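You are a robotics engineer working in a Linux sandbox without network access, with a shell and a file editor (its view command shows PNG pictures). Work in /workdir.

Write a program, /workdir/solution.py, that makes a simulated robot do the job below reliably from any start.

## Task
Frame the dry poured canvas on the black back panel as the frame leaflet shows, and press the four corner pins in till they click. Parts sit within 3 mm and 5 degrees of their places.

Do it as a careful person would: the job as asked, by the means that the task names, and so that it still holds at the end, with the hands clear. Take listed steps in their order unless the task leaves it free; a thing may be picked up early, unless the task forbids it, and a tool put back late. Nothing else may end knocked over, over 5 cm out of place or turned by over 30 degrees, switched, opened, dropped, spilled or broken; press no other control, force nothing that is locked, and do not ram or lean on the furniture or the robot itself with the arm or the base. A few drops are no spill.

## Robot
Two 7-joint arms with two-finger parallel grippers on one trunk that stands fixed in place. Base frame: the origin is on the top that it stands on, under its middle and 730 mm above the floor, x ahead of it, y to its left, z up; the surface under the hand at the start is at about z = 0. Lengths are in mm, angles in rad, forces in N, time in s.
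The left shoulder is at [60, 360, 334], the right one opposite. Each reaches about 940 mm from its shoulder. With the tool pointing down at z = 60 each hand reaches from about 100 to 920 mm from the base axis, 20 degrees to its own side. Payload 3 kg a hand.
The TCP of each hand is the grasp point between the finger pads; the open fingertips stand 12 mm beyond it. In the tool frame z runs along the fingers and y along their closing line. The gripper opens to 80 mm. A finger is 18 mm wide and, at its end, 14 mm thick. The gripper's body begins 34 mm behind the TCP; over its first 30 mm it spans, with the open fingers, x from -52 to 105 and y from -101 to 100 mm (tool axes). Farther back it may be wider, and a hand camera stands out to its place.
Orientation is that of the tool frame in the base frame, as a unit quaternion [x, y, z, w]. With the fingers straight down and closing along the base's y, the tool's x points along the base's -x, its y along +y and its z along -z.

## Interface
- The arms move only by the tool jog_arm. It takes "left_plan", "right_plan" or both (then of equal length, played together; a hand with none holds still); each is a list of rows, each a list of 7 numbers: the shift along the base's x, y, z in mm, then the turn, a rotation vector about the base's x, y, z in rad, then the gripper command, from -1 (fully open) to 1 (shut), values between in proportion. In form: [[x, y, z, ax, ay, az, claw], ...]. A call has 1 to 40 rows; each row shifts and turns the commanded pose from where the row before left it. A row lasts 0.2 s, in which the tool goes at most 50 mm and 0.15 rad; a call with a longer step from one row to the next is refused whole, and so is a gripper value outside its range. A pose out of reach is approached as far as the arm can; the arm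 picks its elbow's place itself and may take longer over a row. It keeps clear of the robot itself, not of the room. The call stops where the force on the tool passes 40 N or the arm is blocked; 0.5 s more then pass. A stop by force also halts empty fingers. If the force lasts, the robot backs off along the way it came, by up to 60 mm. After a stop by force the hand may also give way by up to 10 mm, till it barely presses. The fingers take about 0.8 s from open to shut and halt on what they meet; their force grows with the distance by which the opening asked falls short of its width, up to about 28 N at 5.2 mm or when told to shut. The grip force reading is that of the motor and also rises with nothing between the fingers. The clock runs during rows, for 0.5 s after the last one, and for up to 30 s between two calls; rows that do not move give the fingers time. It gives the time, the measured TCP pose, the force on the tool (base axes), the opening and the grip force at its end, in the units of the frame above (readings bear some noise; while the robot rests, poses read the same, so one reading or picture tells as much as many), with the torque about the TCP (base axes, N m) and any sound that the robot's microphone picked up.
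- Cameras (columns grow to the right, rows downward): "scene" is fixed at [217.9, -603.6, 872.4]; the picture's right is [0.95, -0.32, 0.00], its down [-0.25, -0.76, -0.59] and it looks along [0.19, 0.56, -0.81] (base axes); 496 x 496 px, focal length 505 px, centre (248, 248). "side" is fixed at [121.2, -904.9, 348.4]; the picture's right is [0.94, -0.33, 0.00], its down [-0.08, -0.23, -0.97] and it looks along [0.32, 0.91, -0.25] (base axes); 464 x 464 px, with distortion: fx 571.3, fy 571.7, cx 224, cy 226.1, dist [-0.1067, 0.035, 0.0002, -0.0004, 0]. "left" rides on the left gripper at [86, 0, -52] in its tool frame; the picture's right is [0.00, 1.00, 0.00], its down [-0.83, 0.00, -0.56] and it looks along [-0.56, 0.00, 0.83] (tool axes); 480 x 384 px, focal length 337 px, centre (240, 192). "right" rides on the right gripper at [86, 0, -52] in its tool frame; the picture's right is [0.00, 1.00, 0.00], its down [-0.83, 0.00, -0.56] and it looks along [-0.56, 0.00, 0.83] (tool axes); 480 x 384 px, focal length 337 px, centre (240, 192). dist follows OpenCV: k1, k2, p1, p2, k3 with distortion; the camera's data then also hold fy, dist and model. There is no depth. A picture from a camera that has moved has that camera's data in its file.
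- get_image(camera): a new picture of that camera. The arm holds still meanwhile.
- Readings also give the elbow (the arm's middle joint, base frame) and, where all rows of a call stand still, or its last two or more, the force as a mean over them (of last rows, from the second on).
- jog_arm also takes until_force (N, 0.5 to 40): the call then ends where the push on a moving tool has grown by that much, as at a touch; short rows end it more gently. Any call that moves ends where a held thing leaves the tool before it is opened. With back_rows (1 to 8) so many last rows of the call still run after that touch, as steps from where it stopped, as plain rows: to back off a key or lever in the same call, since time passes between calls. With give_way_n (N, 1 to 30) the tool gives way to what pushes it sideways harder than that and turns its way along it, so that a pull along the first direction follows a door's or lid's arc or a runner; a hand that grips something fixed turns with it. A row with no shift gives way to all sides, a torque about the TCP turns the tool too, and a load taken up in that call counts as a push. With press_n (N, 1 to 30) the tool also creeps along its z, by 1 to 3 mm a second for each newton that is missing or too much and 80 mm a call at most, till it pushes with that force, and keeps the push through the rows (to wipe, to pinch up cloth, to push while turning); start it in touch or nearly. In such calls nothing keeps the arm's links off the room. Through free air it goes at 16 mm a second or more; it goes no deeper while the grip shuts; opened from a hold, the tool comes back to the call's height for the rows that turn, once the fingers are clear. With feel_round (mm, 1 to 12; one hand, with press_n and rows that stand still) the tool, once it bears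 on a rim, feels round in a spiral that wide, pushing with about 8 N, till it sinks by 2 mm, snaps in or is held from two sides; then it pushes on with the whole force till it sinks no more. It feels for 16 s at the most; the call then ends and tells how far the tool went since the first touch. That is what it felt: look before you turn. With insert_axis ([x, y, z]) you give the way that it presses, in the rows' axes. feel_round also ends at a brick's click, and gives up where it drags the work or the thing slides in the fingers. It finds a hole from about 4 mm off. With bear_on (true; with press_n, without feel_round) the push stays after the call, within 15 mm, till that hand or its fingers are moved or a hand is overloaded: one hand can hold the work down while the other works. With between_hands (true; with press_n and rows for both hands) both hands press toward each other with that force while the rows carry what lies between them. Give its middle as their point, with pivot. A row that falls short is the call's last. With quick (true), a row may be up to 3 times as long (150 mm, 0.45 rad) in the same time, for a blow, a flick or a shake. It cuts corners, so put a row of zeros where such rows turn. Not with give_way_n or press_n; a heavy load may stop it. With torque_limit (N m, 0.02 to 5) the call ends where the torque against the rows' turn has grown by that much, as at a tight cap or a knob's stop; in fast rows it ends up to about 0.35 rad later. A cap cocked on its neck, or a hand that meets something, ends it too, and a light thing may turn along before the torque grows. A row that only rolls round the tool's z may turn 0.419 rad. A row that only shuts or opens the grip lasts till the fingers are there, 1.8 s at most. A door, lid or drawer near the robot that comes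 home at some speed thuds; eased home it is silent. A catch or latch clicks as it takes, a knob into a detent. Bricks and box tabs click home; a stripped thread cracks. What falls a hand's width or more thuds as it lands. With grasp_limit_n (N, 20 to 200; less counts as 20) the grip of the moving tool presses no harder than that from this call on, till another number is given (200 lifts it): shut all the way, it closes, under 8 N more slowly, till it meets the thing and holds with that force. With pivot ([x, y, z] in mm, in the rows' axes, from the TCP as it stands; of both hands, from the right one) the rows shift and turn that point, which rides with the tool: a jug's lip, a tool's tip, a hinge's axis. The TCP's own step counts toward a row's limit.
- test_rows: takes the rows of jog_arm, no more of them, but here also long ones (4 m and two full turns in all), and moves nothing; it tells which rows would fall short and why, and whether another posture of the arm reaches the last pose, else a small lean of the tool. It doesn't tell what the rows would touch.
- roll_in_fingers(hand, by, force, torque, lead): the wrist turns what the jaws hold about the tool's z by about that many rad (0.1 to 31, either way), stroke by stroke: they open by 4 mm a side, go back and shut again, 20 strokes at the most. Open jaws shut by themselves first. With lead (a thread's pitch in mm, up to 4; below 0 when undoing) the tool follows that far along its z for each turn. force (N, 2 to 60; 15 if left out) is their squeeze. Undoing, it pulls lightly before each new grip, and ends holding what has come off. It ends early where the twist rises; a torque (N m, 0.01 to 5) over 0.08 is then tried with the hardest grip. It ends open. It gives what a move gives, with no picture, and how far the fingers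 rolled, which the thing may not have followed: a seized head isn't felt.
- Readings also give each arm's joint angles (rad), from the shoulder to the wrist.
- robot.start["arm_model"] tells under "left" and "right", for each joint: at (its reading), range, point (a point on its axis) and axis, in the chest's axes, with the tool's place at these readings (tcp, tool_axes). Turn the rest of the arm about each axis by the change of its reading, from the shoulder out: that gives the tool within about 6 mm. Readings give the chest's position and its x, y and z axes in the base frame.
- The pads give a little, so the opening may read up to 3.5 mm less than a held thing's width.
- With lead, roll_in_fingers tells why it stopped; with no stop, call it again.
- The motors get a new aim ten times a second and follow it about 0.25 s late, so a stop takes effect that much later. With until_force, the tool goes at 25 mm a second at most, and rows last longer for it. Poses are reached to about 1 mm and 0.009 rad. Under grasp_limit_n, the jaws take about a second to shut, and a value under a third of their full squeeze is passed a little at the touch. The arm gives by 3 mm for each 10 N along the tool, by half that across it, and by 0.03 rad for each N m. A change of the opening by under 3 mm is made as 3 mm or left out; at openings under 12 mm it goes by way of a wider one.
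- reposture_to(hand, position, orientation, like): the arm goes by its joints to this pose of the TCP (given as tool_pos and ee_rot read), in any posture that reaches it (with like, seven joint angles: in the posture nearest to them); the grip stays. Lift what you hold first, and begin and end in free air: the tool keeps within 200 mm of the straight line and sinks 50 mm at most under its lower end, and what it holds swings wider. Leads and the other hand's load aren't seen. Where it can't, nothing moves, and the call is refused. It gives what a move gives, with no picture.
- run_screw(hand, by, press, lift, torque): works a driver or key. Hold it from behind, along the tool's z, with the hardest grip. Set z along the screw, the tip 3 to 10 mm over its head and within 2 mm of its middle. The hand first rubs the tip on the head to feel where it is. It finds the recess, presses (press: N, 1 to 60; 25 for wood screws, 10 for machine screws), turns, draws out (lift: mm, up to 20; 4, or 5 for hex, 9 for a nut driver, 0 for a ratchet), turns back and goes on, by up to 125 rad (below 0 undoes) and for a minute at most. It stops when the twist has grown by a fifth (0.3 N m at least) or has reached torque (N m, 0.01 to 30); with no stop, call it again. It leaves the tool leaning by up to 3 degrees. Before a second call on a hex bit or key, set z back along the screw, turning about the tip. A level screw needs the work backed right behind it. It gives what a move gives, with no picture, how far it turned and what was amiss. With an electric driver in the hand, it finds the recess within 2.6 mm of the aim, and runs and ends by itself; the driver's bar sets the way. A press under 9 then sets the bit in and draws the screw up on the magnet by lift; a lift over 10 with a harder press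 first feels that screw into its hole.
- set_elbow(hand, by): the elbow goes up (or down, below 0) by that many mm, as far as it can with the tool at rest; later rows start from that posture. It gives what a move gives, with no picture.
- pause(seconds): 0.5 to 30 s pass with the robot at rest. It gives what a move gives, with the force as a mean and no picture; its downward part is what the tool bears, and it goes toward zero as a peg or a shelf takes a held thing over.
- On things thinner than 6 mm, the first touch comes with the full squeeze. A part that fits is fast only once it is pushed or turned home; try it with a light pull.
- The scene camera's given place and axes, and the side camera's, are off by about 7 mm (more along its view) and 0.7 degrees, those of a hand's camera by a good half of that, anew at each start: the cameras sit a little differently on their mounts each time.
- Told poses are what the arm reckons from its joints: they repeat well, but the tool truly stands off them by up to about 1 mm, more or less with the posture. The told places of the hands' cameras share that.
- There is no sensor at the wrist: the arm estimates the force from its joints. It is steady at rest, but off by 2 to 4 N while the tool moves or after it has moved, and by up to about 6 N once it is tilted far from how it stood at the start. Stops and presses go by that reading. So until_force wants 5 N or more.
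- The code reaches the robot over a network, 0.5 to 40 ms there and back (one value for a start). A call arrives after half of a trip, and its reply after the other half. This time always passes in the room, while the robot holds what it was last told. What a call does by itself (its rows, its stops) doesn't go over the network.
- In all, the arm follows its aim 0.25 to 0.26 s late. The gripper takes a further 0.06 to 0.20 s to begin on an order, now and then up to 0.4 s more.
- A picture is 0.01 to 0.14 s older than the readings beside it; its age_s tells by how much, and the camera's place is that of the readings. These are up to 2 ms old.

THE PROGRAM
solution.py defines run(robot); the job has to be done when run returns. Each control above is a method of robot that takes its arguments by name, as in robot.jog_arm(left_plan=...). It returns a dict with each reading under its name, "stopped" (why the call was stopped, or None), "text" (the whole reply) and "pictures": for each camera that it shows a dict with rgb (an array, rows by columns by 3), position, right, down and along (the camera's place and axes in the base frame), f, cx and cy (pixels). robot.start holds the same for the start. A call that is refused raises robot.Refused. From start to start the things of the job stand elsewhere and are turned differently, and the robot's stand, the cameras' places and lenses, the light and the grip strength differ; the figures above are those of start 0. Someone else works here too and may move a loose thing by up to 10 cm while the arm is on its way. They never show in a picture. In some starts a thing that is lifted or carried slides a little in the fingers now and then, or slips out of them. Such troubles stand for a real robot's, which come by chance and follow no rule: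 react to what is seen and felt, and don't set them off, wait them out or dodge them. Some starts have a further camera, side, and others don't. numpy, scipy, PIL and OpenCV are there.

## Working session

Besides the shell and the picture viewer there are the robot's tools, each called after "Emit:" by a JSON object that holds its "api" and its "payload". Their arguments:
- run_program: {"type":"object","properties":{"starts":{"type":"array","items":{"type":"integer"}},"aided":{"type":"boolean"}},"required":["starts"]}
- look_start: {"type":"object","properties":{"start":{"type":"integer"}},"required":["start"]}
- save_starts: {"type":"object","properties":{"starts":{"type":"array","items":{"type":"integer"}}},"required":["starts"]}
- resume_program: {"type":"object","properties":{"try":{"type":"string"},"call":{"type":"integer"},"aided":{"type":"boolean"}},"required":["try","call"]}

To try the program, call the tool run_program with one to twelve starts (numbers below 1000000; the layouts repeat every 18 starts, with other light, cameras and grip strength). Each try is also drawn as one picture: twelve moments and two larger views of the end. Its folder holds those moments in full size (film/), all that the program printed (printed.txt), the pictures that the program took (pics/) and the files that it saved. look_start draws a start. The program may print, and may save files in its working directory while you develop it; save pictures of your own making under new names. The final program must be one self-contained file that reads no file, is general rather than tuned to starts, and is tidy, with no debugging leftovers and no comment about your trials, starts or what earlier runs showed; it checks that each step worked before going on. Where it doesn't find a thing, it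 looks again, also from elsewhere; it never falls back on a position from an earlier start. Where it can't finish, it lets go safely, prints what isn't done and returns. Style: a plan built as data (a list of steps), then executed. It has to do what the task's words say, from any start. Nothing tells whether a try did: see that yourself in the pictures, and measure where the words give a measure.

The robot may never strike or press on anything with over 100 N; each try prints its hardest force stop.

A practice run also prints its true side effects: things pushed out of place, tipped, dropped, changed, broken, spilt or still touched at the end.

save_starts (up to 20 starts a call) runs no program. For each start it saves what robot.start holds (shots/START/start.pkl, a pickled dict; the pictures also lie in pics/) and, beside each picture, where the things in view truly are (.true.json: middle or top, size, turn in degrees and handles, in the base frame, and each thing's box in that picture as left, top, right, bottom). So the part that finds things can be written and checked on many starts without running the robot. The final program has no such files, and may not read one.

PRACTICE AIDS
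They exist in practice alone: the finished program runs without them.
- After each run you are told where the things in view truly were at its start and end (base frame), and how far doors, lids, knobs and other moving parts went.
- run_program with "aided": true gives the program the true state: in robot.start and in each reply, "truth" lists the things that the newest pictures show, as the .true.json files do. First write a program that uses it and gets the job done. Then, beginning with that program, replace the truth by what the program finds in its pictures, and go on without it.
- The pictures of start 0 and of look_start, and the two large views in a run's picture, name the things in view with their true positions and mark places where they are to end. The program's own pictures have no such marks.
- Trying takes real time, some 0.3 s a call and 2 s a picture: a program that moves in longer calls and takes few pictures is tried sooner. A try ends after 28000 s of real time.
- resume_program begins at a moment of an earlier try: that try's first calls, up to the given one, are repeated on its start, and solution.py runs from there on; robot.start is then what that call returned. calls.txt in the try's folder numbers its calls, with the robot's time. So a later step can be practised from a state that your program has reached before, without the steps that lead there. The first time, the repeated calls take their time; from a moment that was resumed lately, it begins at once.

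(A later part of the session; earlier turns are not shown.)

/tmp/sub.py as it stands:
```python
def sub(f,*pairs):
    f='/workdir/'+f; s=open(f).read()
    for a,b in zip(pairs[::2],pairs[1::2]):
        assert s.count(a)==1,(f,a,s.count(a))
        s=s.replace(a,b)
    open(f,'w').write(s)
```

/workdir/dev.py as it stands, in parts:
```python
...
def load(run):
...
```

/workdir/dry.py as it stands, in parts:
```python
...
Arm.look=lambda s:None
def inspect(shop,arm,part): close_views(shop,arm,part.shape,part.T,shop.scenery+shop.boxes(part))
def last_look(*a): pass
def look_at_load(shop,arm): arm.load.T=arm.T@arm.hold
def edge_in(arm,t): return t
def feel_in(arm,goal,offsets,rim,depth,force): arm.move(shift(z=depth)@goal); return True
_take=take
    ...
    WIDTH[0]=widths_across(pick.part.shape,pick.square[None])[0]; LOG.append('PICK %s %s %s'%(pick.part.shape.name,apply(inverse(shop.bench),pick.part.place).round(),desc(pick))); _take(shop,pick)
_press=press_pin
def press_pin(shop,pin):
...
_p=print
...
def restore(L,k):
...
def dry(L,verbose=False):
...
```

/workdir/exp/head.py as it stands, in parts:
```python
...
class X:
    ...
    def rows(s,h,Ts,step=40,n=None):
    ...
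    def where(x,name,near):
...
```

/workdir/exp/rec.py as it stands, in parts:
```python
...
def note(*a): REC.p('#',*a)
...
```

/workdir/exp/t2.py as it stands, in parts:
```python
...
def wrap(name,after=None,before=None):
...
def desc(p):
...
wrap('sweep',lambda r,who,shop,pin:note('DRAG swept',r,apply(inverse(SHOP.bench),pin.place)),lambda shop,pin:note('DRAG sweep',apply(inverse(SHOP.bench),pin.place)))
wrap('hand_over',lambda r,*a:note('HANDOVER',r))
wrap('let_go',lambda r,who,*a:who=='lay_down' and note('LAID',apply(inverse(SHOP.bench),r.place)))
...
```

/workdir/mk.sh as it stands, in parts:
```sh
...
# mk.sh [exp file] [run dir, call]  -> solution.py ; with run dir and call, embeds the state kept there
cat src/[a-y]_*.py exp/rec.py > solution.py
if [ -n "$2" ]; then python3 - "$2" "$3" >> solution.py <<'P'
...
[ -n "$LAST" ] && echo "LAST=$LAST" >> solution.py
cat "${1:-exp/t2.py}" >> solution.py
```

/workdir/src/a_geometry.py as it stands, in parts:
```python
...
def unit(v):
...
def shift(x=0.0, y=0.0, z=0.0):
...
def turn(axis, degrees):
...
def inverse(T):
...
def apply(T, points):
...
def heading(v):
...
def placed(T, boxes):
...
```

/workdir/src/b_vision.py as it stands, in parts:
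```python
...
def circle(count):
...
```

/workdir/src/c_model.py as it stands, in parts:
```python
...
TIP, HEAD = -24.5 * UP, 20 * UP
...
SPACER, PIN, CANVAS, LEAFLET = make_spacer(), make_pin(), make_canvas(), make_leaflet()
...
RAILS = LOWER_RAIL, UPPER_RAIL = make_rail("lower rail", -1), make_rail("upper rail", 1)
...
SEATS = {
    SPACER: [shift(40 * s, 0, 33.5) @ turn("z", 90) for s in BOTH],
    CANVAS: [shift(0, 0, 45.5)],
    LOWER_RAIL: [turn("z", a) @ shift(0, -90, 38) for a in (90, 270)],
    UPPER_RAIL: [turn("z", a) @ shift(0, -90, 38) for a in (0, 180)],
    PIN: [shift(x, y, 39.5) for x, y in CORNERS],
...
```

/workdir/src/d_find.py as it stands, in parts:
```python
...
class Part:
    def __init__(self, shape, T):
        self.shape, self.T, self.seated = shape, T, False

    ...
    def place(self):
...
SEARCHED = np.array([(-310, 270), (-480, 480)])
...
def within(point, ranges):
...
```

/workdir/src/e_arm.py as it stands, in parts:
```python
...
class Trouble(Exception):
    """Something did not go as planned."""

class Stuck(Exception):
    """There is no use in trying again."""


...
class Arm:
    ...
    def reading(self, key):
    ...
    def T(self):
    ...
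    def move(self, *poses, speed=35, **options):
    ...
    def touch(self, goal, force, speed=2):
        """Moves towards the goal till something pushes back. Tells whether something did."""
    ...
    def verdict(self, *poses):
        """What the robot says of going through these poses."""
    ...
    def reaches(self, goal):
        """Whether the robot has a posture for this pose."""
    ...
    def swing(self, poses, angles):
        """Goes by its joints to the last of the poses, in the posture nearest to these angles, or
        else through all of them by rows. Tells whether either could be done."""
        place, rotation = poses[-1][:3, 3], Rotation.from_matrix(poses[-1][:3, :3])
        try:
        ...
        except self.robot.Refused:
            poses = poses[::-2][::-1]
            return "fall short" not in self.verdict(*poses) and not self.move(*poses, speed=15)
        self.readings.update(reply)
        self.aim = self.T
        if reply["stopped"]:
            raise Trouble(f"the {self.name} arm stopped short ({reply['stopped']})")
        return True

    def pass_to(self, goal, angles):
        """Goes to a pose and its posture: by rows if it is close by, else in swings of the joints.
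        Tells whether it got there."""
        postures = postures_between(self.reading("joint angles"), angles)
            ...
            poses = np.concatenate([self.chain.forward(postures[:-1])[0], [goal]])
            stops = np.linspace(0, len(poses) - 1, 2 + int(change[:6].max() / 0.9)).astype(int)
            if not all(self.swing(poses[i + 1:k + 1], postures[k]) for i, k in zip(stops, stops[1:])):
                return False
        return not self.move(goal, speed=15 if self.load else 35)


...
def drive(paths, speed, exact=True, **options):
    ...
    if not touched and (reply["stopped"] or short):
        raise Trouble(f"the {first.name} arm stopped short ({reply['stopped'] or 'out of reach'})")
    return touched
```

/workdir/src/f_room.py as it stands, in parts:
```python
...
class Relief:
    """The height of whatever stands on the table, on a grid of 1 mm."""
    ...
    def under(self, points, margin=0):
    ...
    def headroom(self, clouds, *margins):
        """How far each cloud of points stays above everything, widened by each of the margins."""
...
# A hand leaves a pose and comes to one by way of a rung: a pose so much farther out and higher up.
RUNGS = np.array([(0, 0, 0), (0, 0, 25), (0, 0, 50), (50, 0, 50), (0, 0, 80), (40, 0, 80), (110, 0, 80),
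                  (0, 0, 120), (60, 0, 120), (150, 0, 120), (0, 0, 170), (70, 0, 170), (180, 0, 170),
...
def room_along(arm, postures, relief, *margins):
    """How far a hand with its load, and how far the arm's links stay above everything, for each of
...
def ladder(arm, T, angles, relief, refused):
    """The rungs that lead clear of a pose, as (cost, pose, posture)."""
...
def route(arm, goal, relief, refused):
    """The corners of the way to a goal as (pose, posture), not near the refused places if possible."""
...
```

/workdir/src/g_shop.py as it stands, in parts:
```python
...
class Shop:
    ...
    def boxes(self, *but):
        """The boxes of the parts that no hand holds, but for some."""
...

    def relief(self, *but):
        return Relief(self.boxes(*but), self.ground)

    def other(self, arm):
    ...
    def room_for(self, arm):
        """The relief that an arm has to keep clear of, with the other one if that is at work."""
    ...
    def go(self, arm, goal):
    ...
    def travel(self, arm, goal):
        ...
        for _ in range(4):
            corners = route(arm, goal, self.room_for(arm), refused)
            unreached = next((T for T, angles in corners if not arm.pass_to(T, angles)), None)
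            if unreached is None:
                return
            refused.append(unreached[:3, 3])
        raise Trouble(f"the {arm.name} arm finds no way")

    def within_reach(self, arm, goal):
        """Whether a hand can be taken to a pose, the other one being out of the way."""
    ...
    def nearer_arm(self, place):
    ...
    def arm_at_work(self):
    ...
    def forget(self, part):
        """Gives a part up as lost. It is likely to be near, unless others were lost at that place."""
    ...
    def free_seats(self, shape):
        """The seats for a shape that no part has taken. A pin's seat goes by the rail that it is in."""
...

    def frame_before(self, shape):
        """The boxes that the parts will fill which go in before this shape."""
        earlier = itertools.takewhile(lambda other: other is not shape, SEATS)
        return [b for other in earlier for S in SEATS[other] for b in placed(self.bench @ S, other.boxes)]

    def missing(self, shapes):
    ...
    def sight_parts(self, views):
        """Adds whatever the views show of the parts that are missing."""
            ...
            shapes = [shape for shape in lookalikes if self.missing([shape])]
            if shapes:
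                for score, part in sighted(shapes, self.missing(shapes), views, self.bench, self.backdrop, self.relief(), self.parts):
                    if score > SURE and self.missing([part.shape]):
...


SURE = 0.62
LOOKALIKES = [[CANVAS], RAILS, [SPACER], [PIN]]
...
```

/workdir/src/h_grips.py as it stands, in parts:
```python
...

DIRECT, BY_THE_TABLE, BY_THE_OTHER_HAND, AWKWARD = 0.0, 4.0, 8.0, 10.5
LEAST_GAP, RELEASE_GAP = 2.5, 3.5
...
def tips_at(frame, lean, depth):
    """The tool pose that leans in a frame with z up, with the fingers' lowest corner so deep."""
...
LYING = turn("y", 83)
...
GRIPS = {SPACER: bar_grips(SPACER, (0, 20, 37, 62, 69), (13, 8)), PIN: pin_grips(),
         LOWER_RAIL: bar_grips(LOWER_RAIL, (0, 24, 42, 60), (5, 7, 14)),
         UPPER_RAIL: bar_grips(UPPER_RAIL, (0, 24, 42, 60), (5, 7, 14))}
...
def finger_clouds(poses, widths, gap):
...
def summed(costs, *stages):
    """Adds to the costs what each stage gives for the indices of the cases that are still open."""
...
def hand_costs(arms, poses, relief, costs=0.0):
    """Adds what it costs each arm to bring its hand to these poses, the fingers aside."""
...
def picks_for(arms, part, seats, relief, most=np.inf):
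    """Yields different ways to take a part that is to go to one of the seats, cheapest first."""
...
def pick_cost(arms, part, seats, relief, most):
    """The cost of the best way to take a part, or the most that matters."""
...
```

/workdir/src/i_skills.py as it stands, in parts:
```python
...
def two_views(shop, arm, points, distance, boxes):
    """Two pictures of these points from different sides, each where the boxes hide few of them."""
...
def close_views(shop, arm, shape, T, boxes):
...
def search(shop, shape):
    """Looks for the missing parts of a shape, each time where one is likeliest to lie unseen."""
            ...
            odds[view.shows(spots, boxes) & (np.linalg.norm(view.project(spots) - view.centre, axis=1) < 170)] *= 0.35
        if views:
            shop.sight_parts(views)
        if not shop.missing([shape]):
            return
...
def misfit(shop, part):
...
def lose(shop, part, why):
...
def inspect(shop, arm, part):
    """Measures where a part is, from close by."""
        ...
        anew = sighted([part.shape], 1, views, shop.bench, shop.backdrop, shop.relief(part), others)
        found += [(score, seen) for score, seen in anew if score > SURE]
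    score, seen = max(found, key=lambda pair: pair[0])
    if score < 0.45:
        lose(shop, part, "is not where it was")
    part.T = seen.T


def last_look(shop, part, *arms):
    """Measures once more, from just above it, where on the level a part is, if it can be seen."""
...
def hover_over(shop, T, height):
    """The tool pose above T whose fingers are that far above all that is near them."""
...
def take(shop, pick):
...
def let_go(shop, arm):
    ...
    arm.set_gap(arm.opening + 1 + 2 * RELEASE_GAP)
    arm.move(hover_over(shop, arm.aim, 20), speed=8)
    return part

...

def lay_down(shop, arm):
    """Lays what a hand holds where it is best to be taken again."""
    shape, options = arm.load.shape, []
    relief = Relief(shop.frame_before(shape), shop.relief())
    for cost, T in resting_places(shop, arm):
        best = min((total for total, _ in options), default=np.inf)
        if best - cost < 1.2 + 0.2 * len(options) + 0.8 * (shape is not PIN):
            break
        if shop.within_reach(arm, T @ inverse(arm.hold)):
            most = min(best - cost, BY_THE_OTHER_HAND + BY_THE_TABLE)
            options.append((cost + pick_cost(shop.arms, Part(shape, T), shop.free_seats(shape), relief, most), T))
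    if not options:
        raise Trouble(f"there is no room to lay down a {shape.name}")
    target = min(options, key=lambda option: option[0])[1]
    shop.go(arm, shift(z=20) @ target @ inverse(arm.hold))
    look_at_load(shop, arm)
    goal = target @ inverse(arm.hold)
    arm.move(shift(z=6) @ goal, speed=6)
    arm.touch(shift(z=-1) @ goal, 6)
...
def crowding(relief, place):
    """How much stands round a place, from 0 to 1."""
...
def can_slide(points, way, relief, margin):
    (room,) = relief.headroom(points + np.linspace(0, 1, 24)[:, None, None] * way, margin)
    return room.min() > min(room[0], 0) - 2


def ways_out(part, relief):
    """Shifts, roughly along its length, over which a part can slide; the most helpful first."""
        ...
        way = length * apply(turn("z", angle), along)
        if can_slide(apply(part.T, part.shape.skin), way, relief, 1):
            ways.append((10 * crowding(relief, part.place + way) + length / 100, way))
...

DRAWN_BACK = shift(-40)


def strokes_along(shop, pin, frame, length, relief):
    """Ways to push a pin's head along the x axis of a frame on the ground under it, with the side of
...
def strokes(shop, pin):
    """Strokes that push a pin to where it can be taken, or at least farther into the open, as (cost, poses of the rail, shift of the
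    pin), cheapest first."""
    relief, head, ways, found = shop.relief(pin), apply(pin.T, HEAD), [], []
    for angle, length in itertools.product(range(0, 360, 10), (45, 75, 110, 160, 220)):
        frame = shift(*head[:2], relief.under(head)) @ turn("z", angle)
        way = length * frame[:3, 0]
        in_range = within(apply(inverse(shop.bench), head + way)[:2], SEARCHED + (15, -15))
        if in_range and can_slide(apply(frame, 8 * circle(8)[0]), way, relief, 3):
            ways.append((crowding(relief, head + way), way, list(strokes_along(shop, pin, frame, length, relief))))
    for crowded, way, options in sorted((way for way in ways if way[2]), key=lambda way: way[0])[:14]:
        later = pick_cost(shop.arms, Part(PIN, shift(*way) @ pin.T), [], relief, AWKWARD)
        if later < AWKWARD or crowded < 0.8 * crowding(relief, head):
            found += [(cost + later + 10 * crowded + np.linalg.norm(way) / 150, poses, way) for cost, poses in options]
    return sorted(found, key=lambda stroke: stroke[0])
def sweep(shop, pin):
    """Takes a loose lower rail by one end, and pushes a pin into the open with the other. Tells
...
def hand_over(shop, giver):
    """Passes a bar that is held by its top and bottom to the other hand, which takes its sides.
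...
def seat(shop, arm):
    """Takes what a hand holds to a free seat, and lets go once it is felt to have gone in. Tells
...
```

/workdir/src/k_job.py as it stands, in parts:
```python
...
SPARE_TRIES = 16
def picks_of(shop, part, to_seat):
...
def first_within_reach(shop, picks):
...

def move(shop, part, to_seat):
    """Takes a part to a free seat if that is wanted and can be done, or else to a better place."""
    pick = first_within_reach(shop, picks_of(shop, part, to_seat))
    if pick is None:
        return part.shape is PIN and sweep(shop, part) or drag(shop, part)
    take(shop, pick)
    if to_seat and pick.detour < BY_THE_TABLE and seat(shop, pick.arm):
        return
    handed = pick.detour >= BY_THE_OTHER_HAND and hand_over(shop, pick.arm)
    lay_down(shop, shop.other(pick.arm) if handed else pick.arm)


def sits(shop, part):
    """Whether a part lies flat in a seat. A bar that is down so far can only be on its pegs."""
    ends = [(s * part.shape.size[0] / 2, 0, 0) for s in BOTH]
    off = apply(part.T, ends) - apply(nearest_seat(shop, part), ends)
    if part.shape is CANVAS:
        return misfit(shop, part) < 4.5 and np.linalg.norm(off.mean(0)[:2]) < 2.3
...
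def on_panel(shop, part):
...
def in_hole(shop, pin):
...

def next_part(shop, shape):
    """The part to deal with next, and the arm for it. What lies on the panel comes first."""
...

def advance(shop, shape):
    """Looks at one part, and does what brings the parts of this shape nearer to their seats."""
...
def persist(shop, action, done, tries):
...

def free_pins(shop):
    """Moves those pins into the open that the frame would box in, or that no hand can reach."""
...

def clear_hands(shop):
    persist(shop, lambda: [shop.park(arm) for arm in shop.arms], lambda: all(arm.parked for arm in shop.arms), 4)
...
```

```bash
cd /workdir && cp -r src /tmp/src_036 && cat > /tmp/e1.py <<'E'
exec(open('/tmp/sub.py').read())
sub('src/d_find.py','self.shape, self.T, self.seated = shape, T, False','self.shape, self.T, self.seated, self.looks = shape, T, False, 0')
sub('src/e_arm.py','''class Stuck(Exception):''','''class Blocked(Trouble):
    """An arm cannot go the way that it was told to."""


class Stuck(Exception):''',
'''            stops = np.linspace(0, len(poses) - 1, 2 + int(change[:6].max() / 0.9)).astype(int)
            if not all(self.swing(poses[i + 1:k + 1], postures[k]) for i, k in zip(stops, stops[1:])):
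                return False
        return not self.move(goal, speed=15 if self.load else 35)
''','''            stops = np.linspace(0, len(poses) - 1, 2 + int(change[:6].max() / 0.9)).astype(int)
            for i, k in zip(stops, stops[1:]):
                self.swing(poses[i + 1:k + 1], postures[k])
        self.move(goal, speed=15 if self.load else 35)
''',
'''by rows if it is close by, else in swings of the joints.
        Tells whether it got there."""''','''by rows if it is close by, else in swings of the joints."""''',
'''else through all of them by rows. Tells whether either could be done."""''','''else through all of them by rows."""''',
'''            return "fall short" not in self.verdict(*poses) and not self.move(*poses, speed=15)
''','''            if "fall short" in self.verdict(*poses):
                raise Blocked(f"the {self.name} arm finds no way") from None
            self.move(*poses, speed=15)
            return
''',
'''            raise Trouble(f"the {self.name} arm stopped short ({reply['stopped']})")
        return True
''','''            raise Trouble(f"the {self.name} arm stopped short ({reply['stopped']})")
''',
'''        raise Trouble(f"the {first.name} arm stopped short ({reply['stopped'] or 'out of reach'})")
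''','''        why = reply["stopped"] or "out of reach"
        raise (Trouble if reply["stopped"] and "blocked" not in why else Blocked)(f"the {first.name} arm stopped short ({why})")
''')
sub('src/g_shop.py','''            corners = route(arm, goal, self.room_for(arm), refused)
            unreached = next((T for T, angles in corners if not arm.pass_to(T, angles)), None)
            if unreached is None:
                return
            refused.append(unreached[:3, 3])
        raise Trouble(f"the {arm.name} arm finds no way")
''','''            for T, angles in route(arm, goal, self.room_for(arm), refused):
                try:
                    arm.pass_to(T, angles)
                except Blocked:
                    refused.append(T[:3, 3])
                    break
            else:
                return
        raise Trouble(f"the {arm.name} arm finds no way")
''','''            if shapes:
''','''            if shapes and views:
''')
sub('src/f_room.py','RUNGS = np.array([(0, 0, 0), (0, 0, 25), (0, 0, 50), (50, 0, 50),','RUNGS = np.array([(0, 0, 0), (0, 0, 25), (0, 0, 50), (60, 0, 10), (50, 0, 50),')
sub('src/i_skills.py','''        if views:
            shop.sight_parts(views)
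''','''        shop.sight_parts(views)
''',
'''        found += [(score, seen) for score, seen in anew if score > SURE]
    score, seen = max(found, key=lambda pair: pair[0])
    if score < 0.45:
        lose(shop, part, "is not where it was")
    part.T = seen.T
''','''        found += [(score, seen) for score, seen in anew
                  if score > SURE and (found[0][0] < LIKELY or math.dist(seen.place, part.place) < 30)]
    score, seen = max(found, key=lambda pair: pair[0])
    if score < LIKELY:
        lose(shop, part, "is not where it was")
    part.T, part.looks = seen.T, part.looks + 1
''',
'''    (room,) = relief.headroom(points + np.linspace(0, 1, 24)[:, None, None] * way, margin)
    return room.min() > min(room[0], 0) - 2
''','''    passed = points + np.linspace(0, 1, 40)[:, None, None] * way
    room = passed[..., 2] - relief.under(passed, margin)
    return (room > np.minimum(room[0], 0) - 2).all()
''',
'if can_slide(apply(part.T, part.shape.skin), way, relief, 1):','if can_slide(apply(part.T, part.shape.skin), way, relief, -1):',
'''DRAWN_BACK = shift(-40)
''','''def pushes(shop, pin, relief):
    """The straight ways over which a pin's head can be pushed, as (crowding at the end, length, frame
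    on the ground under the head with x along the way); those that end most in the open first."""
    head, ways = apply(pin.T, HEAD), []
    for angle, length in itertools.product(range(0, 360, 10), (45, 75, 110, 160, 220)):
        frame = shift(*head[:2], relief.under(head)) @ turn("z", angle + heading(shop.bench[:3, 0]))
        end = apply(frame, (length, 0, 0))
        in_range = within(apply(inverse(shop.bench), end)[:2], SEARCHED + (15, -15))
        if in_range and can_slide(frame[None, :3, 3], end - frame[:3, 3], relief, 6):
            ways.append((crowding(relief, end), length, frame))
    return sorted(ways, key=lambda way: way[0] + way[1] / 1500)


DRAWN_BACK = shift(-40)
''',
'''    """Strokes that push a pin to where it can be taken, or at least farther into the open, as (cost, poses of the rail, shift of the
    pin), cheapest first."""
    relief, head, ways, found = shop.relief(pin), apply(pin.T, HEAD), [], []
    for angle, length in itertools.product(range(0, 360, 10), (45, 75, 110, 160, 220)):
        frame = shift(*head[:2], relief.under(head)) @ turn("z", angle)
        way = length * frame[:3, 0]
        in_range = within(apply(inverse(shop.bench), head + way)[:2], SEARCHED + (15, -15))
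        if in_range and can_slide(apply(frame, 8 * circle(8)[0]), way, relief, 3):
            ways.append((crowding(relief, head + way), way, list(strokes_along(shop, pin, frame, length, relief))))
    for crowded, way, options in sorted((way for way in ways if way[2]), key=lambda way: way[0])[:14]:
        later = pick_cost(shop.arms, Part(PIN, shift(*way) @ pin.T), [], relief, AWKWARD)
        if later < AWKWARD or crowded < 0.8 * crowding(relief, head):
''','''    """Strokes that push a pin to where it can be taken, or at least farther into the open, as (cost,
    poses of the rail, shift of the pin), cheapest first."""
    relief, found = shop.relief(pin), []
    ways = ((crowded, length * frame[:3, 0], list(strokes_along(shop, pin, frame, length, relief)))
            for crowded, length, frame in pushes(shop, pin, relief))
    for crowded, way, options in itertools.islice((way for way in ways if way[2]), 14):
        later = pick_cost(shop.arms, Part(PIN, shift(*way) @ pin.T), [], relief, AWKWARD)
        if later < AWKWARD or crowded < 0.8 * crowding(relief, apply(pin.T, HEAD)):
''',
'''                lay_down(shop, arm)
                inspect(shop, arm, pin)
                return True
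    return False

''','''                lay_down(shop, arm)
                return True
    return False


def slide_for(shop, poses, costs, way, relief):
    """The best arm and pose for sliding shut fingertips along a way, or None."""
    for share in (0, 0.5, 1):
        costs = summed(costs.ravel(), lambda k: 0).reshape(costs.shape)
    return None


def shove(shop, pin):
    """Pushes a pin's head into the open with shut fingertips, from behind or from over its shaft,
    along with any pins in its way. Tells whether there was a way to do that."""
    return False

''')
sub('src/g_shop.py','SURE = 0.62','SURE, LIKELY = 0.62, 0.45')
E
python3 /tmp/e1.py && grep -n "def slide_for" -A75 src/i_skills.py | grep -n "^.*def " 
```

```text
1:321:def slide_for(shop, poses, costs, way, relief):
8:328-def shove(shop, pin):
14:334-def drag(shop, part):
23:343-    def costs_at(poses):
47:367-def hand_over(shop, giver):
```

```bash
cd /workdir && cat > /tmp/e2.py <<'E'
exec(open('/tmp/sub.py').read())
s=open('/workdir/src/i_skills.py').read()
a=s.index('def slide_for'); b=s.index('def hand_over')
s=s[:a]+'''def best_slide(shop, poses, costs, way, relief):
    """The best arm and tool pose from which to slide shut fingertips along a way, or None."""
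    def fingers(k):
        shares = np.linspace(0, 1, 2 + int(np.linalg.norm(way) / 15))
        rooms = [relief.headroom(finger_clouds(shift(*share * way) @ poses[k], 0, 0), 2)[0] for share in shares]
        return np.where(np.min(rooms, 0) > 0.7, 0, np.inf)

    costs = np.tile(summed(costs, fingers), (len(shop.arms), 1))
    for share in (0, 1, 0.5):
        costs += hand_costs(shop.arms, shift(*share * way) @ poses, relief, np.where(costs.min(0) < np.inf, 0, np.inf)) / 3
    for a, k in zip(*np.unravel_index(np.argsort(costs, None)[:6], costs.shape)):
        arm = shop.arms[a]
        if costs[a, k] < AWKWARD and shop.within_reach(arm, poses[k]) and arm.reaches(shift(*way) @ poses[k]):
            return arm, poses[k]
    return None


def slide(shop, part, way, arm, T):
    """Lowers shut fingertips to a pose, or presses them on what they meet before, and slides them
    along a way. Pins roll where they like, so those near the way are looked for afresh."""
    spot, track = inverse(part.T) @ T, part.place + np.outer(np.linspace(0, 1.3, 14), way)
    arm.gap = 0
    shop.go(arm, hover_over(shop, T, 20))
    arm.shunned.append(T)
    last_look(shop, part, arm)
    arm.move(shift(z=14) @ part.T @ spot, speed=6)
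    if arm.touch(part.T @ spot, 6, 1.5):
        arm.move(shift(z=-2) @ arm.aim, speed=1)
    arm.touch(shift(*way) @ arm.aim, 15, 3)
    part.T = shift(*(arm.T - part.T @ spot)[:2, 3]) @ part.T
    arm.move(shift(*-unit(way)) @ arm.T, hover_over(shop, arm.T, 20), speed=8)
    if part.shape is PIN:
        for pin in shop.loose(PIN):
            if pin is part or np.linalg.norm(track - pin.place, axis=1).min() < 40:
                shop.forget(pin)
        shop.sight_parts(two_views(shop, arm, track, 230, shop.scenery + shop.boxes()))


def shove(shop, pin):
    """Pushes a pin's head into the open with shut fingertips, from behind or from over its shaft,
    along with any pins in its way. Tells whether there was a way to do that."""
    relief, cluttered, head = shop.relief(*shop.loose(PIN)), shop.relief(), apply(pin.T, HEAD)
    stances = list(itertools.product((-12, -16, -20, -24), (0, -6, 6), range(0, 360, 90), (-20, 0, 20), (-25, 0, 20, 38)))
    local = np.array([tips_at(shift(x, y) @ turn("z", side + yaw), lean, 6) for x, y, side, yaw, lean in stances])
    costs = np.array([-x / 12 + abs(y) / 6 + abs(yaw) / 20 + abs(lean) / 25 for x, y, _, yaw, lean in stances])
    for crowded, length, frame in pushes(shop, pin, relief):
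        if crowded > 0.8 * crowding(relief, head) or length > 160:
            continue
        poses = shift(z=head[2] - frame[2, 3]) @ frame @ local
        lifts = (0.7 - cluttered.headroom(finger_clouds(poses, 0, 0), 1)[0]).clip(0)
        poses[:, 2, 3] += lifts
        way = length * frame[:3, 0]
        best = best_slide(shop, poses, np.where(lifts < 10.5, costs + lifts / 10, np.inf), way, relief)
        if best:
            slide(shop, pin, way, *best)
            return True
    return False


def drag(shop, part):
    """Presses shut fingertips on a part and draws it towards the open. Their edge has to lie across
    a pin, or it would squeeze it aside."""
    shape, relief, own = part.shape, shop.relief(part), Relief(part.boxes)
    along = part.T[:3, shape.long_axis]
    spots = part.place + np.outer((-0.42, -0.25, 0, 0.25, 0.42), along * max(shape.size))
    spots[:, 2] = own.under(spots, 1)
    frames = [shift(*spot) @ turn("z", yaw) for spot in spots for yaw in range(0, 360, 15)]
    poses = np.array([tips_at(frame, lean, 3) for frame in frames for lean in (-25, -15, 0, 20, 38)])
    on_top = own.headroom(finger_clouds(poses, 0, 0), 0)[0] > -5.5
    steady = (shape is not PIN) | (poses[:, 2, 2] < -0.99) | (abs(poses[:, :3, 1] @ along) < 0.8)
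    for way in ways_out(part, relief):
        best = best_slide(shop, poses, np.where(on_top & steady, 3 * (1 + poses[:, 2, 2]), np.inf), way, relief)
        if best:
            return slide(shop, part, way, *best)
    raise Trouble(f"there is no way to take {shape.one}")


'''+s[b:]
open('/workdir/src/i_skills.py','w').write(s)
sub('src/g_shop.py','''    def relief(self, *but):''','''    def loose(self, *shapes):
        return [part for part in self.parts if part.shape in shapes and not part.seated]

    def relief(self, *but):''')
s=open('/workdir/src/k_job.py').read()
a=s.index('def move('); b=s.index('def sits')
s=s[:a]+'''def move(shop, part, to_seat):
    """Takes a part to a free seat if that is wanted and can be done, or else to a better place. Tells
    whether it was carried, rather than only pushed along."""
    pick = first_within_reach(shop, picks_of(shop, part, to_seat))
    if part.shape is PIN and (pick is None or pick.cost > AWKWARD) and (sweep(shop, part) or shove(shop, part)):
        return False
    if pick is None:
        drag(shop, part)
        return False
    take(shop, pick)
    if not (to_seat and pick.detour < BY_THE_TABLE and seat(shop, pick.arm)):
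        handed = pick.detour >= BY_THE_OTHER_HAND and hand_over(shop, pick.arm)
        lay_down(shop, shop.other(pick.arm) if handed else pick.arm)
    return True


'''+s[b:]
a=s.index('def next_part('); b=s.index('def advance')
s=s[:a]+'''def easiest(shop, parts, shape=None):
    """The part that is easiest to take, and the arm for it. Only parts of the shape go to seats."""
    options = []
    for part in parts:
        pick = next(picks_of(shop, part, part.shape is shape), None) if part.shape in GRIPS else None
        cost, arm = (pick.cost, pick.arm) if pick else (2 * AWKWARD, shop.nearer_arm(part.place))
        options.append((cost + part.looks, part, arm))
    return min(options, key=lambda option: option[0])[1:]


def next_part(shop, shape):
    """The part to deal with next, and the arm for it. What lies on the panel comes first."""
    for part in shop.loose(shape):
        if misfit(shop, part) < 12 or shape is PIN and in_hole(shop, part):
            return part, shop.arm_at_work()
    return easiest(shop, [part for part in shop.loose(*SEATS) if on_panel(shop, part)] or shop.loose(shape), shape)


'''+s[b:]
a=s.index('def free_pins('); b=s.index('def clear_hands')
s=s[:a]+'''def can_wait(shop, pin):
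    """Whether a pin will be easy to take once the frame stands, or at least easier than now."""
    framed = Relief(shop.frame_before(PIN), shop.relief(pin, *shop.loose(*RAILS)))
    now = pick_cost(shop.arms, pin, [], shop.relief(pin), AWKWARD)
    return first_within_reach(shop, picks_for(shop.arms, pin, shop.free_seats(PIN), framed, max(now - 1, BY_THE_TABLE + 0.5)))


def free_pins(shop):
    """Moves those pins into the open that the frame would box in, or that no hand can reach."""
    free = []

    def waiting():
        return [pin for pin in shop.loose(PIN) if pin not in free]

    def free_one():
        if not waiting():
            search(shop, PIN)
        pin, arm = easiest(shop, waiting())
        inspect(shop, arm, pin)
        if can_wait(shop, pin) or move(shop, pin, False):
            free.append(pin)

    with contextlib.suppress(Stuck):
        persist(shop, free_one, lambda: not waiting() and not shop.missing([PIN]), 4 + SPARE_TRIES)


'''+s[b:]
open('/workdir/src/k_job.py','w').write(s)
sub('src/k_job.py','''            arm.move(hover_over(shop, arm.aim, 20), speed=8)
''','''            with contextlib.suppress(Blocked):
                arm.move(hover_over(shop, arm.aim, 20), speed=8)
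''')
sub('src/h_grips.py','0.0, 4.0, 8.0, 10.5','0.0, 4.0, 8.0, 9.5')
E
python3 /tmp/e2.py; grep -n "class Shape" -A22 src/b_vision.py; grep -n '[aA] {[a-z.]*name}' src/*.py | cut -c1-140
```

```text
7:class Shape:
8-    """A rigid thing: the boxes it fills, its straight edges and its round pieces along z."""
9-
10-    def __init__(self, name, boxes, colour=None, long_axis=0, rounding=0.3):
11-        self.name, self.boxes, self.colour = name, boxes, colour
12-        self.long_axis, self.rounding = long_axis, rounding
13-        self.edges, self.lathes, self.rings = np.zeros((0, 4, 3)), [], []
14-        corners = np.array([apply(B, s * half) for B, half in boxes for s in (-1, 1)])
15-        self.size = np.ptp(corners, axis=0)
16-        self.core = np.concatenate([apply(B, lattice(np.maximum(half - 3, 0), max(half) / 5))
17-                                    for B, half in boxes])
18-        self.skin = skin(boxes, max(8, max(self.size) / 25))
19-
20-    def add_edge(self, start, way, normal_a, normal_b, spacing):
21-        length = np.linalg.norm(way)
22-        if length > 5:
23-            shares = np.linspace(1.5, length - 1.5, max(2, int(length / spacing))) / length
24-            rows = [(start + s * way, way / length, normal_a, normal_b) for s in shares]
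25-            self.edges = np.concatenate([self.edges, rows])
26-
27-    def add_prism(self, outline, half_width, y=0.0, spacing=4.0):
28-        """Adds an anticlockwise (x, z) outline that is drawn out along y."""
29-        corners = np.array([(x, y, z) for x, z in outline], float)
src/i_skills.py:54:    raise Stuck(f"a {shape.name} is nowhere to be seen")
src/i_skills.py:80:    raise Trouble(f"a {part.shape.name} {why}")
src/i_skills.py:154:        raise Trouble(f"the fingers met something beside a {part.shape.name}")
src/i_skills.py:159:        raise Trouble(f"the fingers missed a {part.shape.name}")
src/i_skills.py:161:        raise Trouble(f"a {part.shape.name} is caught on something")
src/i_skills.py:217:        raise Trouble(f"there is no room to lay down a {shape.name}")
src/i_skills.py:429:        raise Trouble(f"a {part.shape.name} did not pass from hand to hand")
src/i_skills.py:527:    raise Trouble(f"a {shape.name} does not go into its seat")
```

```bash
cd /workdir && sed -i -E 's/([" ])a \{(part\.)?shape\.name\}/\1the {\2shape.name}/; s/\{shape\.one\}/the {shape.name}/' src/i_skills.py && grep -n 'shape.name' src/i_skills.py | cut -c1-130 && python3 - <<'E'
exec(open('/tmp/sub.py').read())
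sub('exp/rec.py',"wrap('hand_over'","""wrap('slide',before=lambda shop,part,way,arm,T:note('DRAG slide',sys._getframe(2).f_code.co_name,part.shape.name,apply(inverse(SHOP.bench),part.place),way[:2].round(),arm.name,apply(inverse(SHOP.bench)@T,(0,0,12)),'z',T[:3,2].round(1),'y',T[:3,1].round(1)))
wrap('shove',lambda r,*a:r or note('DRAG no shove'))
wrap('can_wait',lambda r,who,shop,pin:note('WAIT',r and desc(r)))
wrap('hand_over'""")
sub('dry.py',"_press=press_pin","""_slide=slide
def slide(shop,part,way,arm,T):
    LOG.append('SLIDE %s %s %s way %s %s tips %s z %s y %s'%(sys._getframe(1).f_code.co_name,part.shape.name,apply(inverse(shop.bench),part.place).round(),way[:2].round(),arm.name,apply(inverse(shop.bench)@T,(0,0,12)).round(),T[:3,2].round(1),T[:3,1].round(1)))
    others=[p for p in shop.loose(PIN) if p is not part and math.dist(p.place,part.place+unit(way)*50)<20]
    shop.forget=lambda p:None; shop.sight_parts=lambda v:None
    _slide(shop,part,way,arm,T); del shop.forget
    for p in others: p.T=shift(*way)@p.T
_sweep=sweep
def sweep(shop,pin):
    a=pin.place; r=_sweep(shop,pin); LOG.append('SWEEP %s %s -> %s'%(r,apply(inverse(shop.bench),a).round(),apply(inverse(shop.bench),pin.place).round())); return r
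_press=press_pin""")
E
(V=1 python3 dry.py 12 10 > /tmp/d1.txt 2>&1 &) ; V=1 python3 dry.py 3 4 > /tmp/d2.txt 2>&1; sleep 20; grep -hE "^L|SLIDE|SWEEP|PICK pin|SAYS|Error|line " /tmp/d1.txt /tmp/d2.txt
```

```text
54:    raise Stuck(f"the {shape.name} is nowhere to be seen")
80:    raise Trouble(f"the {part.shape.name} {why}")
154:        raise Trouble(f"the fingers met something beside the {part.shape.name}")
159:        raise Trouble(f"the fingers missed the {part.shape.name}")
161:        raise Trouble(f"the {part.shape.name} is caught on something")
217:        raise Trouble(f"there is no room to lay down the {shape.name}")
395:    raise Trouble(f"there is no way to take the {shape.name}")
429:        raise Trouble(f"the {part.shape.name} did not pass from hand to hand")
527:    raise Trouble(f"the {shape.name} does not go into its seat")
  File "/workdir/dry.py", line 88, in <module>
  File "/workdir/dry.py", line 80, in dry
  File "/workdir/src/k_job.py", line 147, in free_pins
  File "/workdir/src/k_job.py", line 112, in persist
  File "/workdir/src/k_job.py", line 143, in free_one
  File "/workdir/src/k_job.py", line 22, in move
  File "/workdir/src/i_skills.py", line 375, in shove
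  File "/workdir/src/i_skills.py", line 356, in slide
  File "/workdir/src/g_shop.py", line 115, in sight_parts
  File "/workdir/src/d_find.py", line 164, in sighted
  File "/workdir/src/b_vision.py", line 273, in fit
AttributeError: 'NoneType' object has no attribute 'edge_equations'
L3 done picks 17 calls 648 routes 101 corners 1.52 route cpu 42 of 175
    PICK pin [  47. -181.   18.] R6.1(l0E k0 d4.0)
    PICK pin [-140. -100.   18.] L6.5(l-55f k10 d4.0)
    PICK pin [ 184. -118.    6.] L7.7(l0E k0 d4.0)
    PICK pin [  21. -133.   18.] R7.9(l0E k10 d4.0)
    PICK pin [ 90. 225.  17.] R2.2(l39 k0 d0.3)
    PICK pin [ 120. -175.   17.] R3.1(l32 k0 d1.3)
    PICK pin [ 90. 350.  17.] L5.2(l0E k0 d4.0)
    PICK pin [ 30. 200.  17.] L1.8(l39 k0 d0.3)
    PICK pin [-210.  125.   15.] L5.4(l-55f k0 d4.0)
    PICK pin [ 90. 200.  27.] L4.4(l-20f k0 d4.0)
    PICK pin [ 90. 200.  17.] L2.1(l39 k0 d0.6)
L4 done picks 15 calls 615 routes 104 corners 1.45 route cpu 49 of 192
    PICK pin [-120. -128.   18.] R5.6(l-23fs k0 d4.0)
    PICK pin [182. -32.   7.] L7.4(l0E k0 d4.0)
    PICK pin [   6. -123.   21.] R9.3(l-23fs k40 d4.0)
    PICK pin [ -1. 135.  18.] R1.3(l39 k0 d0.2)
    PICK pin [120. 200.  18.] R1.4(l39 k0 d0.3)
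    PICK pin [  90. -200.   17.] R5.2(l0E k0 d4.0)
    PICK pin [120. 175.  17.] R2.2(l39 k0 d0.4)
    PICK pin [ 30. 250.  18.] L5.3(l0E k0 d4.0)
    PICK pin [ 90. 225.  17.] L2.1(l39 k0 d0.6)Traceback (most recent call last):
  File "<stdin>", line 2, in <module>
  File "<string>", line 4, in sub
AssertionError: ('/workdir/exp/rec.py', "wrap('hand_over'", 0)
```

```bash
cd /workdir && python3 - <<'E'
exec(open('/tmp/sub.py').read())
sub('src/g_shop.py','''    def frame_before(self, shape):
        """The boxes that the parts will fill which go in before this shape."""
        earlier = itertools.takewhile(lambda other: other is not shape, SEATS)
        return [b for other in earlier for S in SEATS[other] for b in placed(self.bench @ S, other.boxes)]
''','''    def relief_before(self, shape, *but):
        """The relief as it will be when the parts that go in before this shape are in their seats."""
        earlier = list(itertools.takewhile(lambda other: other is not shape, SEATS))
        seated = [b for other in earlier for S in SEATS[other] for b in placed(self.bench @ S, other.boxes)]
        return Relief(seated, self.relief(*but, *self.loose(*earlier)))
''')
sub('src/i_skills.py','''    shape, options = arm.load.shape, []
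    relief = Relief(shop.frame_before(shape), shop.relief())
''','''    shape, relief, options = arm.load.shape, shop.relief_before(arm.load.shape), []
''')
sub('src/k_job.py','''    framed = Relief(shop.frame_before(PIN), shop.relief(pin, *shop.loose(*RAILS)))
    now = pick_cost(shop.arms, pin, [], shop.relief(pin), AWKWARD)
    return first_within_reach(shop, picks_for(shop.arms, pin, shop.free_seats(PIN), framed, max(now - 1, BY_THE_TABLE + 0.5)))
''','''    most = max(pick_cost(shop.arms, pin, [], shop.relief(pin), AWKWARD) - 1, BY_THE_TABLE + 0.5)
    return first_within_reach(shop, picks_for(shop.arms, pin, shop.free_seats(PIN), shop.relief_before(PIN, pin), most))
''')
sub('exp/t2.py',"wrap('hand_over'","""wrap('slide',before=lambda shop,part,way,arm,T:note('DRAG slide',sys._getframe(2).f_code.co_name,part.shape.name,apply(inverse(SHOP.bench),part.place),way[:2].round(),arm.name,apply(inverse(SHOP.bench)@T,(0,0,12)),'z',T[:3,2].round(1),'y',T[:3,1].round(1)))
wrap('shove',lambda r,*a:r or note('DRAG no shove'))
wrap('can_wait',lambda r,who,shop,pin:note('WAIT',r and desc(r)))
wrap('hand_over'""")
sub('dry.py',"_press=press_pin","""_slide=slide
def slide(shop,part,way,arm,T):
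    LOG.append('SLIDE %s %s %s way %s %s tips %s z %s y %s'%(sys._getframe(1).f_code.co_name,part.shape.name,apply(inverse(shop.bench),part.place).round(),way[:2].round(),arm.name,apply(inverse(shop.bench)@T,(0,0,12)).round(),T[:3,2].round(1),T[:3,1].round(1)))
    others=[p for p in shop.loose(PIN) if p is not part and math.dist(p.place,part.place+unit(way)*50)<20]
    shop.forget=lambda p:None; shop.sight_parts=lambda v:None
    _slide(shop,part,way,arm,T); del shop.forget
    for p in others: p.T=shift(*way)@p.T
_sweep=sweep
def sweep(shop,pin):
    a=pin.place; r=_sweep(shop,pin); LOG.append('SWEEP %s %s -> %s'%(r,apply(inverse(shop.bench),a).round(),apply(inverse(shop.bench),pin.place).round())); return r
_press=press_pin""","def inspect(shop,arm,part): close_views(shop,arm,part.shape,part.T,shop.scenery+shop.boxes(part))","""def inspect(shop,arm,part):
    close_views(shop,arm,part.shape,part.T,shop.scenery+shop.boxes(part)); part.looks+=1
    if part.shape is PIN and getattr(part,'laid',0): part.T=shift(*part.place[:2],shop.ground.under(part.place)+5.1)@turn('z',heading(part.T[:3,2]))@LYING
_let=let_go
def let_go(shop,arm): p=_let(shop,arm); p.laid=sys._getframe(1).f_code.co_name=='lay_down'; return p""")
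E
V=1 python3 dry.py 12 10 > /tmp/d1.txt 2>&1 & V=1 python3 dry.py 3 1 > /tmp/d2.txt 2>&1; wait; grep -hE "^L|SLIDE|SWEEP|PICK pin|SAYS|Error|line " /tmp/d1.txt /tmp/d2.txt
```

```text
L12 done picks 15 calls 624 routes 107 corners 1.41 route cpu 43 of 164
    PICK pin [ -77. -377.   17.] L5.8(l-45 k0 d4.0)
    SWEEP False [ -10. -132.   18.] -> [ -10. -132.   18.]
    SLIDE shove pin [ -10. -132.   18.] way [-110.   -0.] left tips [  29. -109.   27.] z [-0.   0.3 -0.9] y [1. 0. 0.]
    PICK pin [  43. -126.   18.] R5.2(l0E k0 d4.0)
    PICK pin [-120. -132.   18.] R5.2(l0E k0 d4.0)
    PICK pin [159. -61.  12.] L1.2(l39 k0 d0.2)
    PICK pin [-120. -175.   17.] L1.7(l39 k0 d0.3)
    PICK pin [ -90. -275.   17.] L4.1(l32 k0 d1.1)
    PICK pin [  60. -350.   17.] R4.7(l0f k0 d4.0)
    PICK pin [-60. 200.  17.] L1.3(l45 k0 d0.2)
L10 FAILED  picks 6 calls 271 routes 46 corners 1.52 route cpu 16 of 107
    PICK pin [159.  77.   7.] L5.2(l0E k0 d4.0)
    PICK pin [142.  57.  18.] R6.2(l-33fs k0 d4.0)
    PICK pin [ -13. -134.   17.] R7.4(l0E k10 d4.0)
    SWEEP True [-121. -374.   16.] -> [ -47. -361.   16.]
    SAYS #6 Trying again: the right arm has no clear way. goals [[480.0, -400.0, 600.0], [480.0, 400.0, 600.0]]
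    SAYS #7 Trying again: the right arm has no clear way. goals [[480.0, -400.0, 600.0], [480.0, 400.0, 600.0]]
    SAYS #8 Trying again: the right arm has no clear way. goals [[480.0, -400.0, 600.0], [480.0, 400.0, 600.0]]
    SAYS #9 Trying again: the right arm has no clear way. goals [[480.0, -400.0, 600.0], [480.0, 400.0, 600.0]]
L3 done picks 15 calls 572 routes 93 corners 1.54 route cpu 34 of 153
    PICK pin [  47. -181.   18.] R6.1(l0E k0 d4.0)
    PICK pin [-140. -100.   18.] L6.5(l-55f k10 d4.0)
    PICK pin [ 184. -118.    6.] L7.7(l0E k0 d4.0)
    PICK pin [  21. -133.   18.] R7.9(l0E k10 d4.0)
    PICK pin [120. 225.  17.] L1.2(l39 k0 d0.2)
    PICK pin [-60. 225.  17.] L1.2(l39 k0 d0.2)
    PICK pin [ 30. 225.  17.] R1.6(l39 k0 d0.2)
    PICK pin [-210.  125.    5.] L5.1(l-35f k0 d4.0)
    PICK pin [  0. 200.  17.] L1.6(l45 k0 d0.5)
L1 FAILED  picks 2 calls 62 routes 12 corners 1.25 route cpu 4 of 22
    SAYS #3 Trying again: the left arm has no clear way. goals [[380.0, -172.0, 330.0], [480.0, 400.0, 600.0]]
    SAYS #4 Trying again: the left arm has no clear way. goals [[380.0, -172.0, 330.0], [480.0, 400.0, 600.0]]
    SAYS #5 Trying again: the left arm has no clear way. goals [[380.0, -172.0, 330.0], [480.0, 400.0, 600.0]]
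    SAYS #6 Trying again: the left arm has no clear way. goals [[380.0, -172.0, 330.0], [480.0, 400.0, 600.0]]
```

```bash
cd /workdir && grep -B8 -m1 "SAYS" /tmp/d2.txt; grep -B8 -m1 "SAYS" /tmp/d1.txt; cat > /tmp/r1.py <<'E'
__name__='x'
exec(open('/workdir/dry.py').read())
for L,k,h in ((1,3,1),(10,6,0)):
    shop=restore(L,k); arm=shop.arms[h]
    for a in shop.arms: _p(L,a.name,a.aim[:3,3],a.aim[:3,2],a.reading('joint angles'),a.parked,a.load and a.load.shape.name,a.gap)
    rel=shop.room_for(arm); q=arm.reading('joint angles')
    _p('room',room_along(arm,q[None],rel,2).ravel())
    _p([ (round(c,1),T[:3,3].round().tolist()) for c,T,_ in ladder(arm,arm.aim,q,rel,[])])
E
python3 /tmp/r1.py
```

```text
    PICKSTATE #22 
L1 FAILED  picks 2 calls 62 routes 12 corners 1.25 route cpu 4 of 22
    PICKSTATE #0 
    PICK spacer [ -60. -281.   24.] L1.0(o0/p0 k0 d0.1)
    PICKSTATE #1 
    PICKSTATE #2 
    PICK spacer [ 58. 386.  65.] L8.8(o-37/p0 k0 d8.0)
    rows beyond limits left [315. 147. 335.] q[ 2.  -1.5 -0.8  2.9 -1.5  1.8  0.2]
    SAYS #3 Trying again: the left arm has no clear way. goals [[380.0, -172.0, 330.0], [480.0, 400.0, 600.0]]
      route left [303. 196. 111.] -> [[363.0, 196.0, 121.0], [480.0, 400.0, 600.0]] rooms [69. 79.] via q3 2.83
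    PICKSTATE #5 
    PICK pin [159.  77.   7.] L5.2(l0E k0 d4.0)
    PICK pin [142.  57.  18.] R6.2(l-33fs k0 d4.0)
    PICK pin [ -13. -134.   17.] R7.4(l0E k10 d4.0)
    PICK lower rail [  1. 165.  29.] R3.8(o58/p-40 k0 d4.0)
      route right [205. -92.  91.] -> [[255.0, -92.0, 141.0], [369.0, 273.0, 147.0], [369.0, 273.0, 67.0]] rooms [ 0. 23.  6.] via q3 0.00
    SWEEP True [-121. -374.   16.] -> [ -47. -361.   16.]
    SAYS #6 Trying again: the right arm has no clear way. goals [[480.0, -400.0, 600.0], [480.0, 400.0, 600.0]]
1 right [351.8 -62.  301.8] [-0.7  0.  -0.7] [ 0.6  0.   0.   2.1  0.4  1.7 -1.1] False spacer 0
1 left [315.4 147.  334.6] [ 0.7 -0.  -0.7] [ 2.  -1.5 -0.8  2.9 -1.5  1.8  0.2] False None 55
room [  272.7 -1628.2]
[(np.float64(7.0), [315.0, 147.0, 335.0]), (np.float64(7.2), [315.0, 147.0, 385.0]), (np.float64(7.4), [375.0, 147.0, 345.0]), (np.float64(7.4), [365.0, 147.0, 385.0]), (np.float64(7.1), [315.0, 147.0, 415.0]), (np.float64(7.3), [355.0, 147.0, 415.0]), (np.float64(7.3), [425.0, 147.0, 415.0]), (np.float64(6.8), [315.0, 147.0, 455.0]), (np.float64(7.1), [375.0, 147.0, 455.0]), (np.float64(7.7), [465.0, 147.0, 455.0]), (np.float64(6.7), [315.0, 147.0, 505.0]), (np.float64(7.4), [385.0, 147.0, 505.0]), (np.float64(8.5), [495.0, 147.0, 505.0]), (np.float64(7.3), [315.0, 147.0, 565.0]), (np.float64(8.1), [395.0, 147.0, 565.0]), (np.float64(9.3), [515.0, 147.0, 565.0]), (np.float64(9.0), [415.0, 147.0, 635.0])]
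10 right [369.3 273.4  80. ] [-0.6  0.  -0.8] [1.  1.1 0.  1.  0.6 1.5 0.8] False None 28.00000000000002
10 left [480. 400. 600.] [ 0.  0. -1.] [-0.1 -0.3  0.   1.7 -0.   1.7 -0.1] True None 80.0
room [ 19.  145.1]
[(np.float64(1.2), [369.0, 273.0, 80.0]), (np.float64(1.4), [369.0, 273.0, 105.0]), (np.float64(1.6), [369.0, 273.0, 130.0]), (np.float64(1.9), [369.0, 273.0, 160.0]), (np.float64(3.3), [409.0, 273.0, 160.0]), (np.float64(2.3), [369.0, 273.0, 200.0]), (np.float64(3.0), [369.0, 273.0, 250.0]), (np.float64(4.0), [369.0, 273.0, 310.0])]
```

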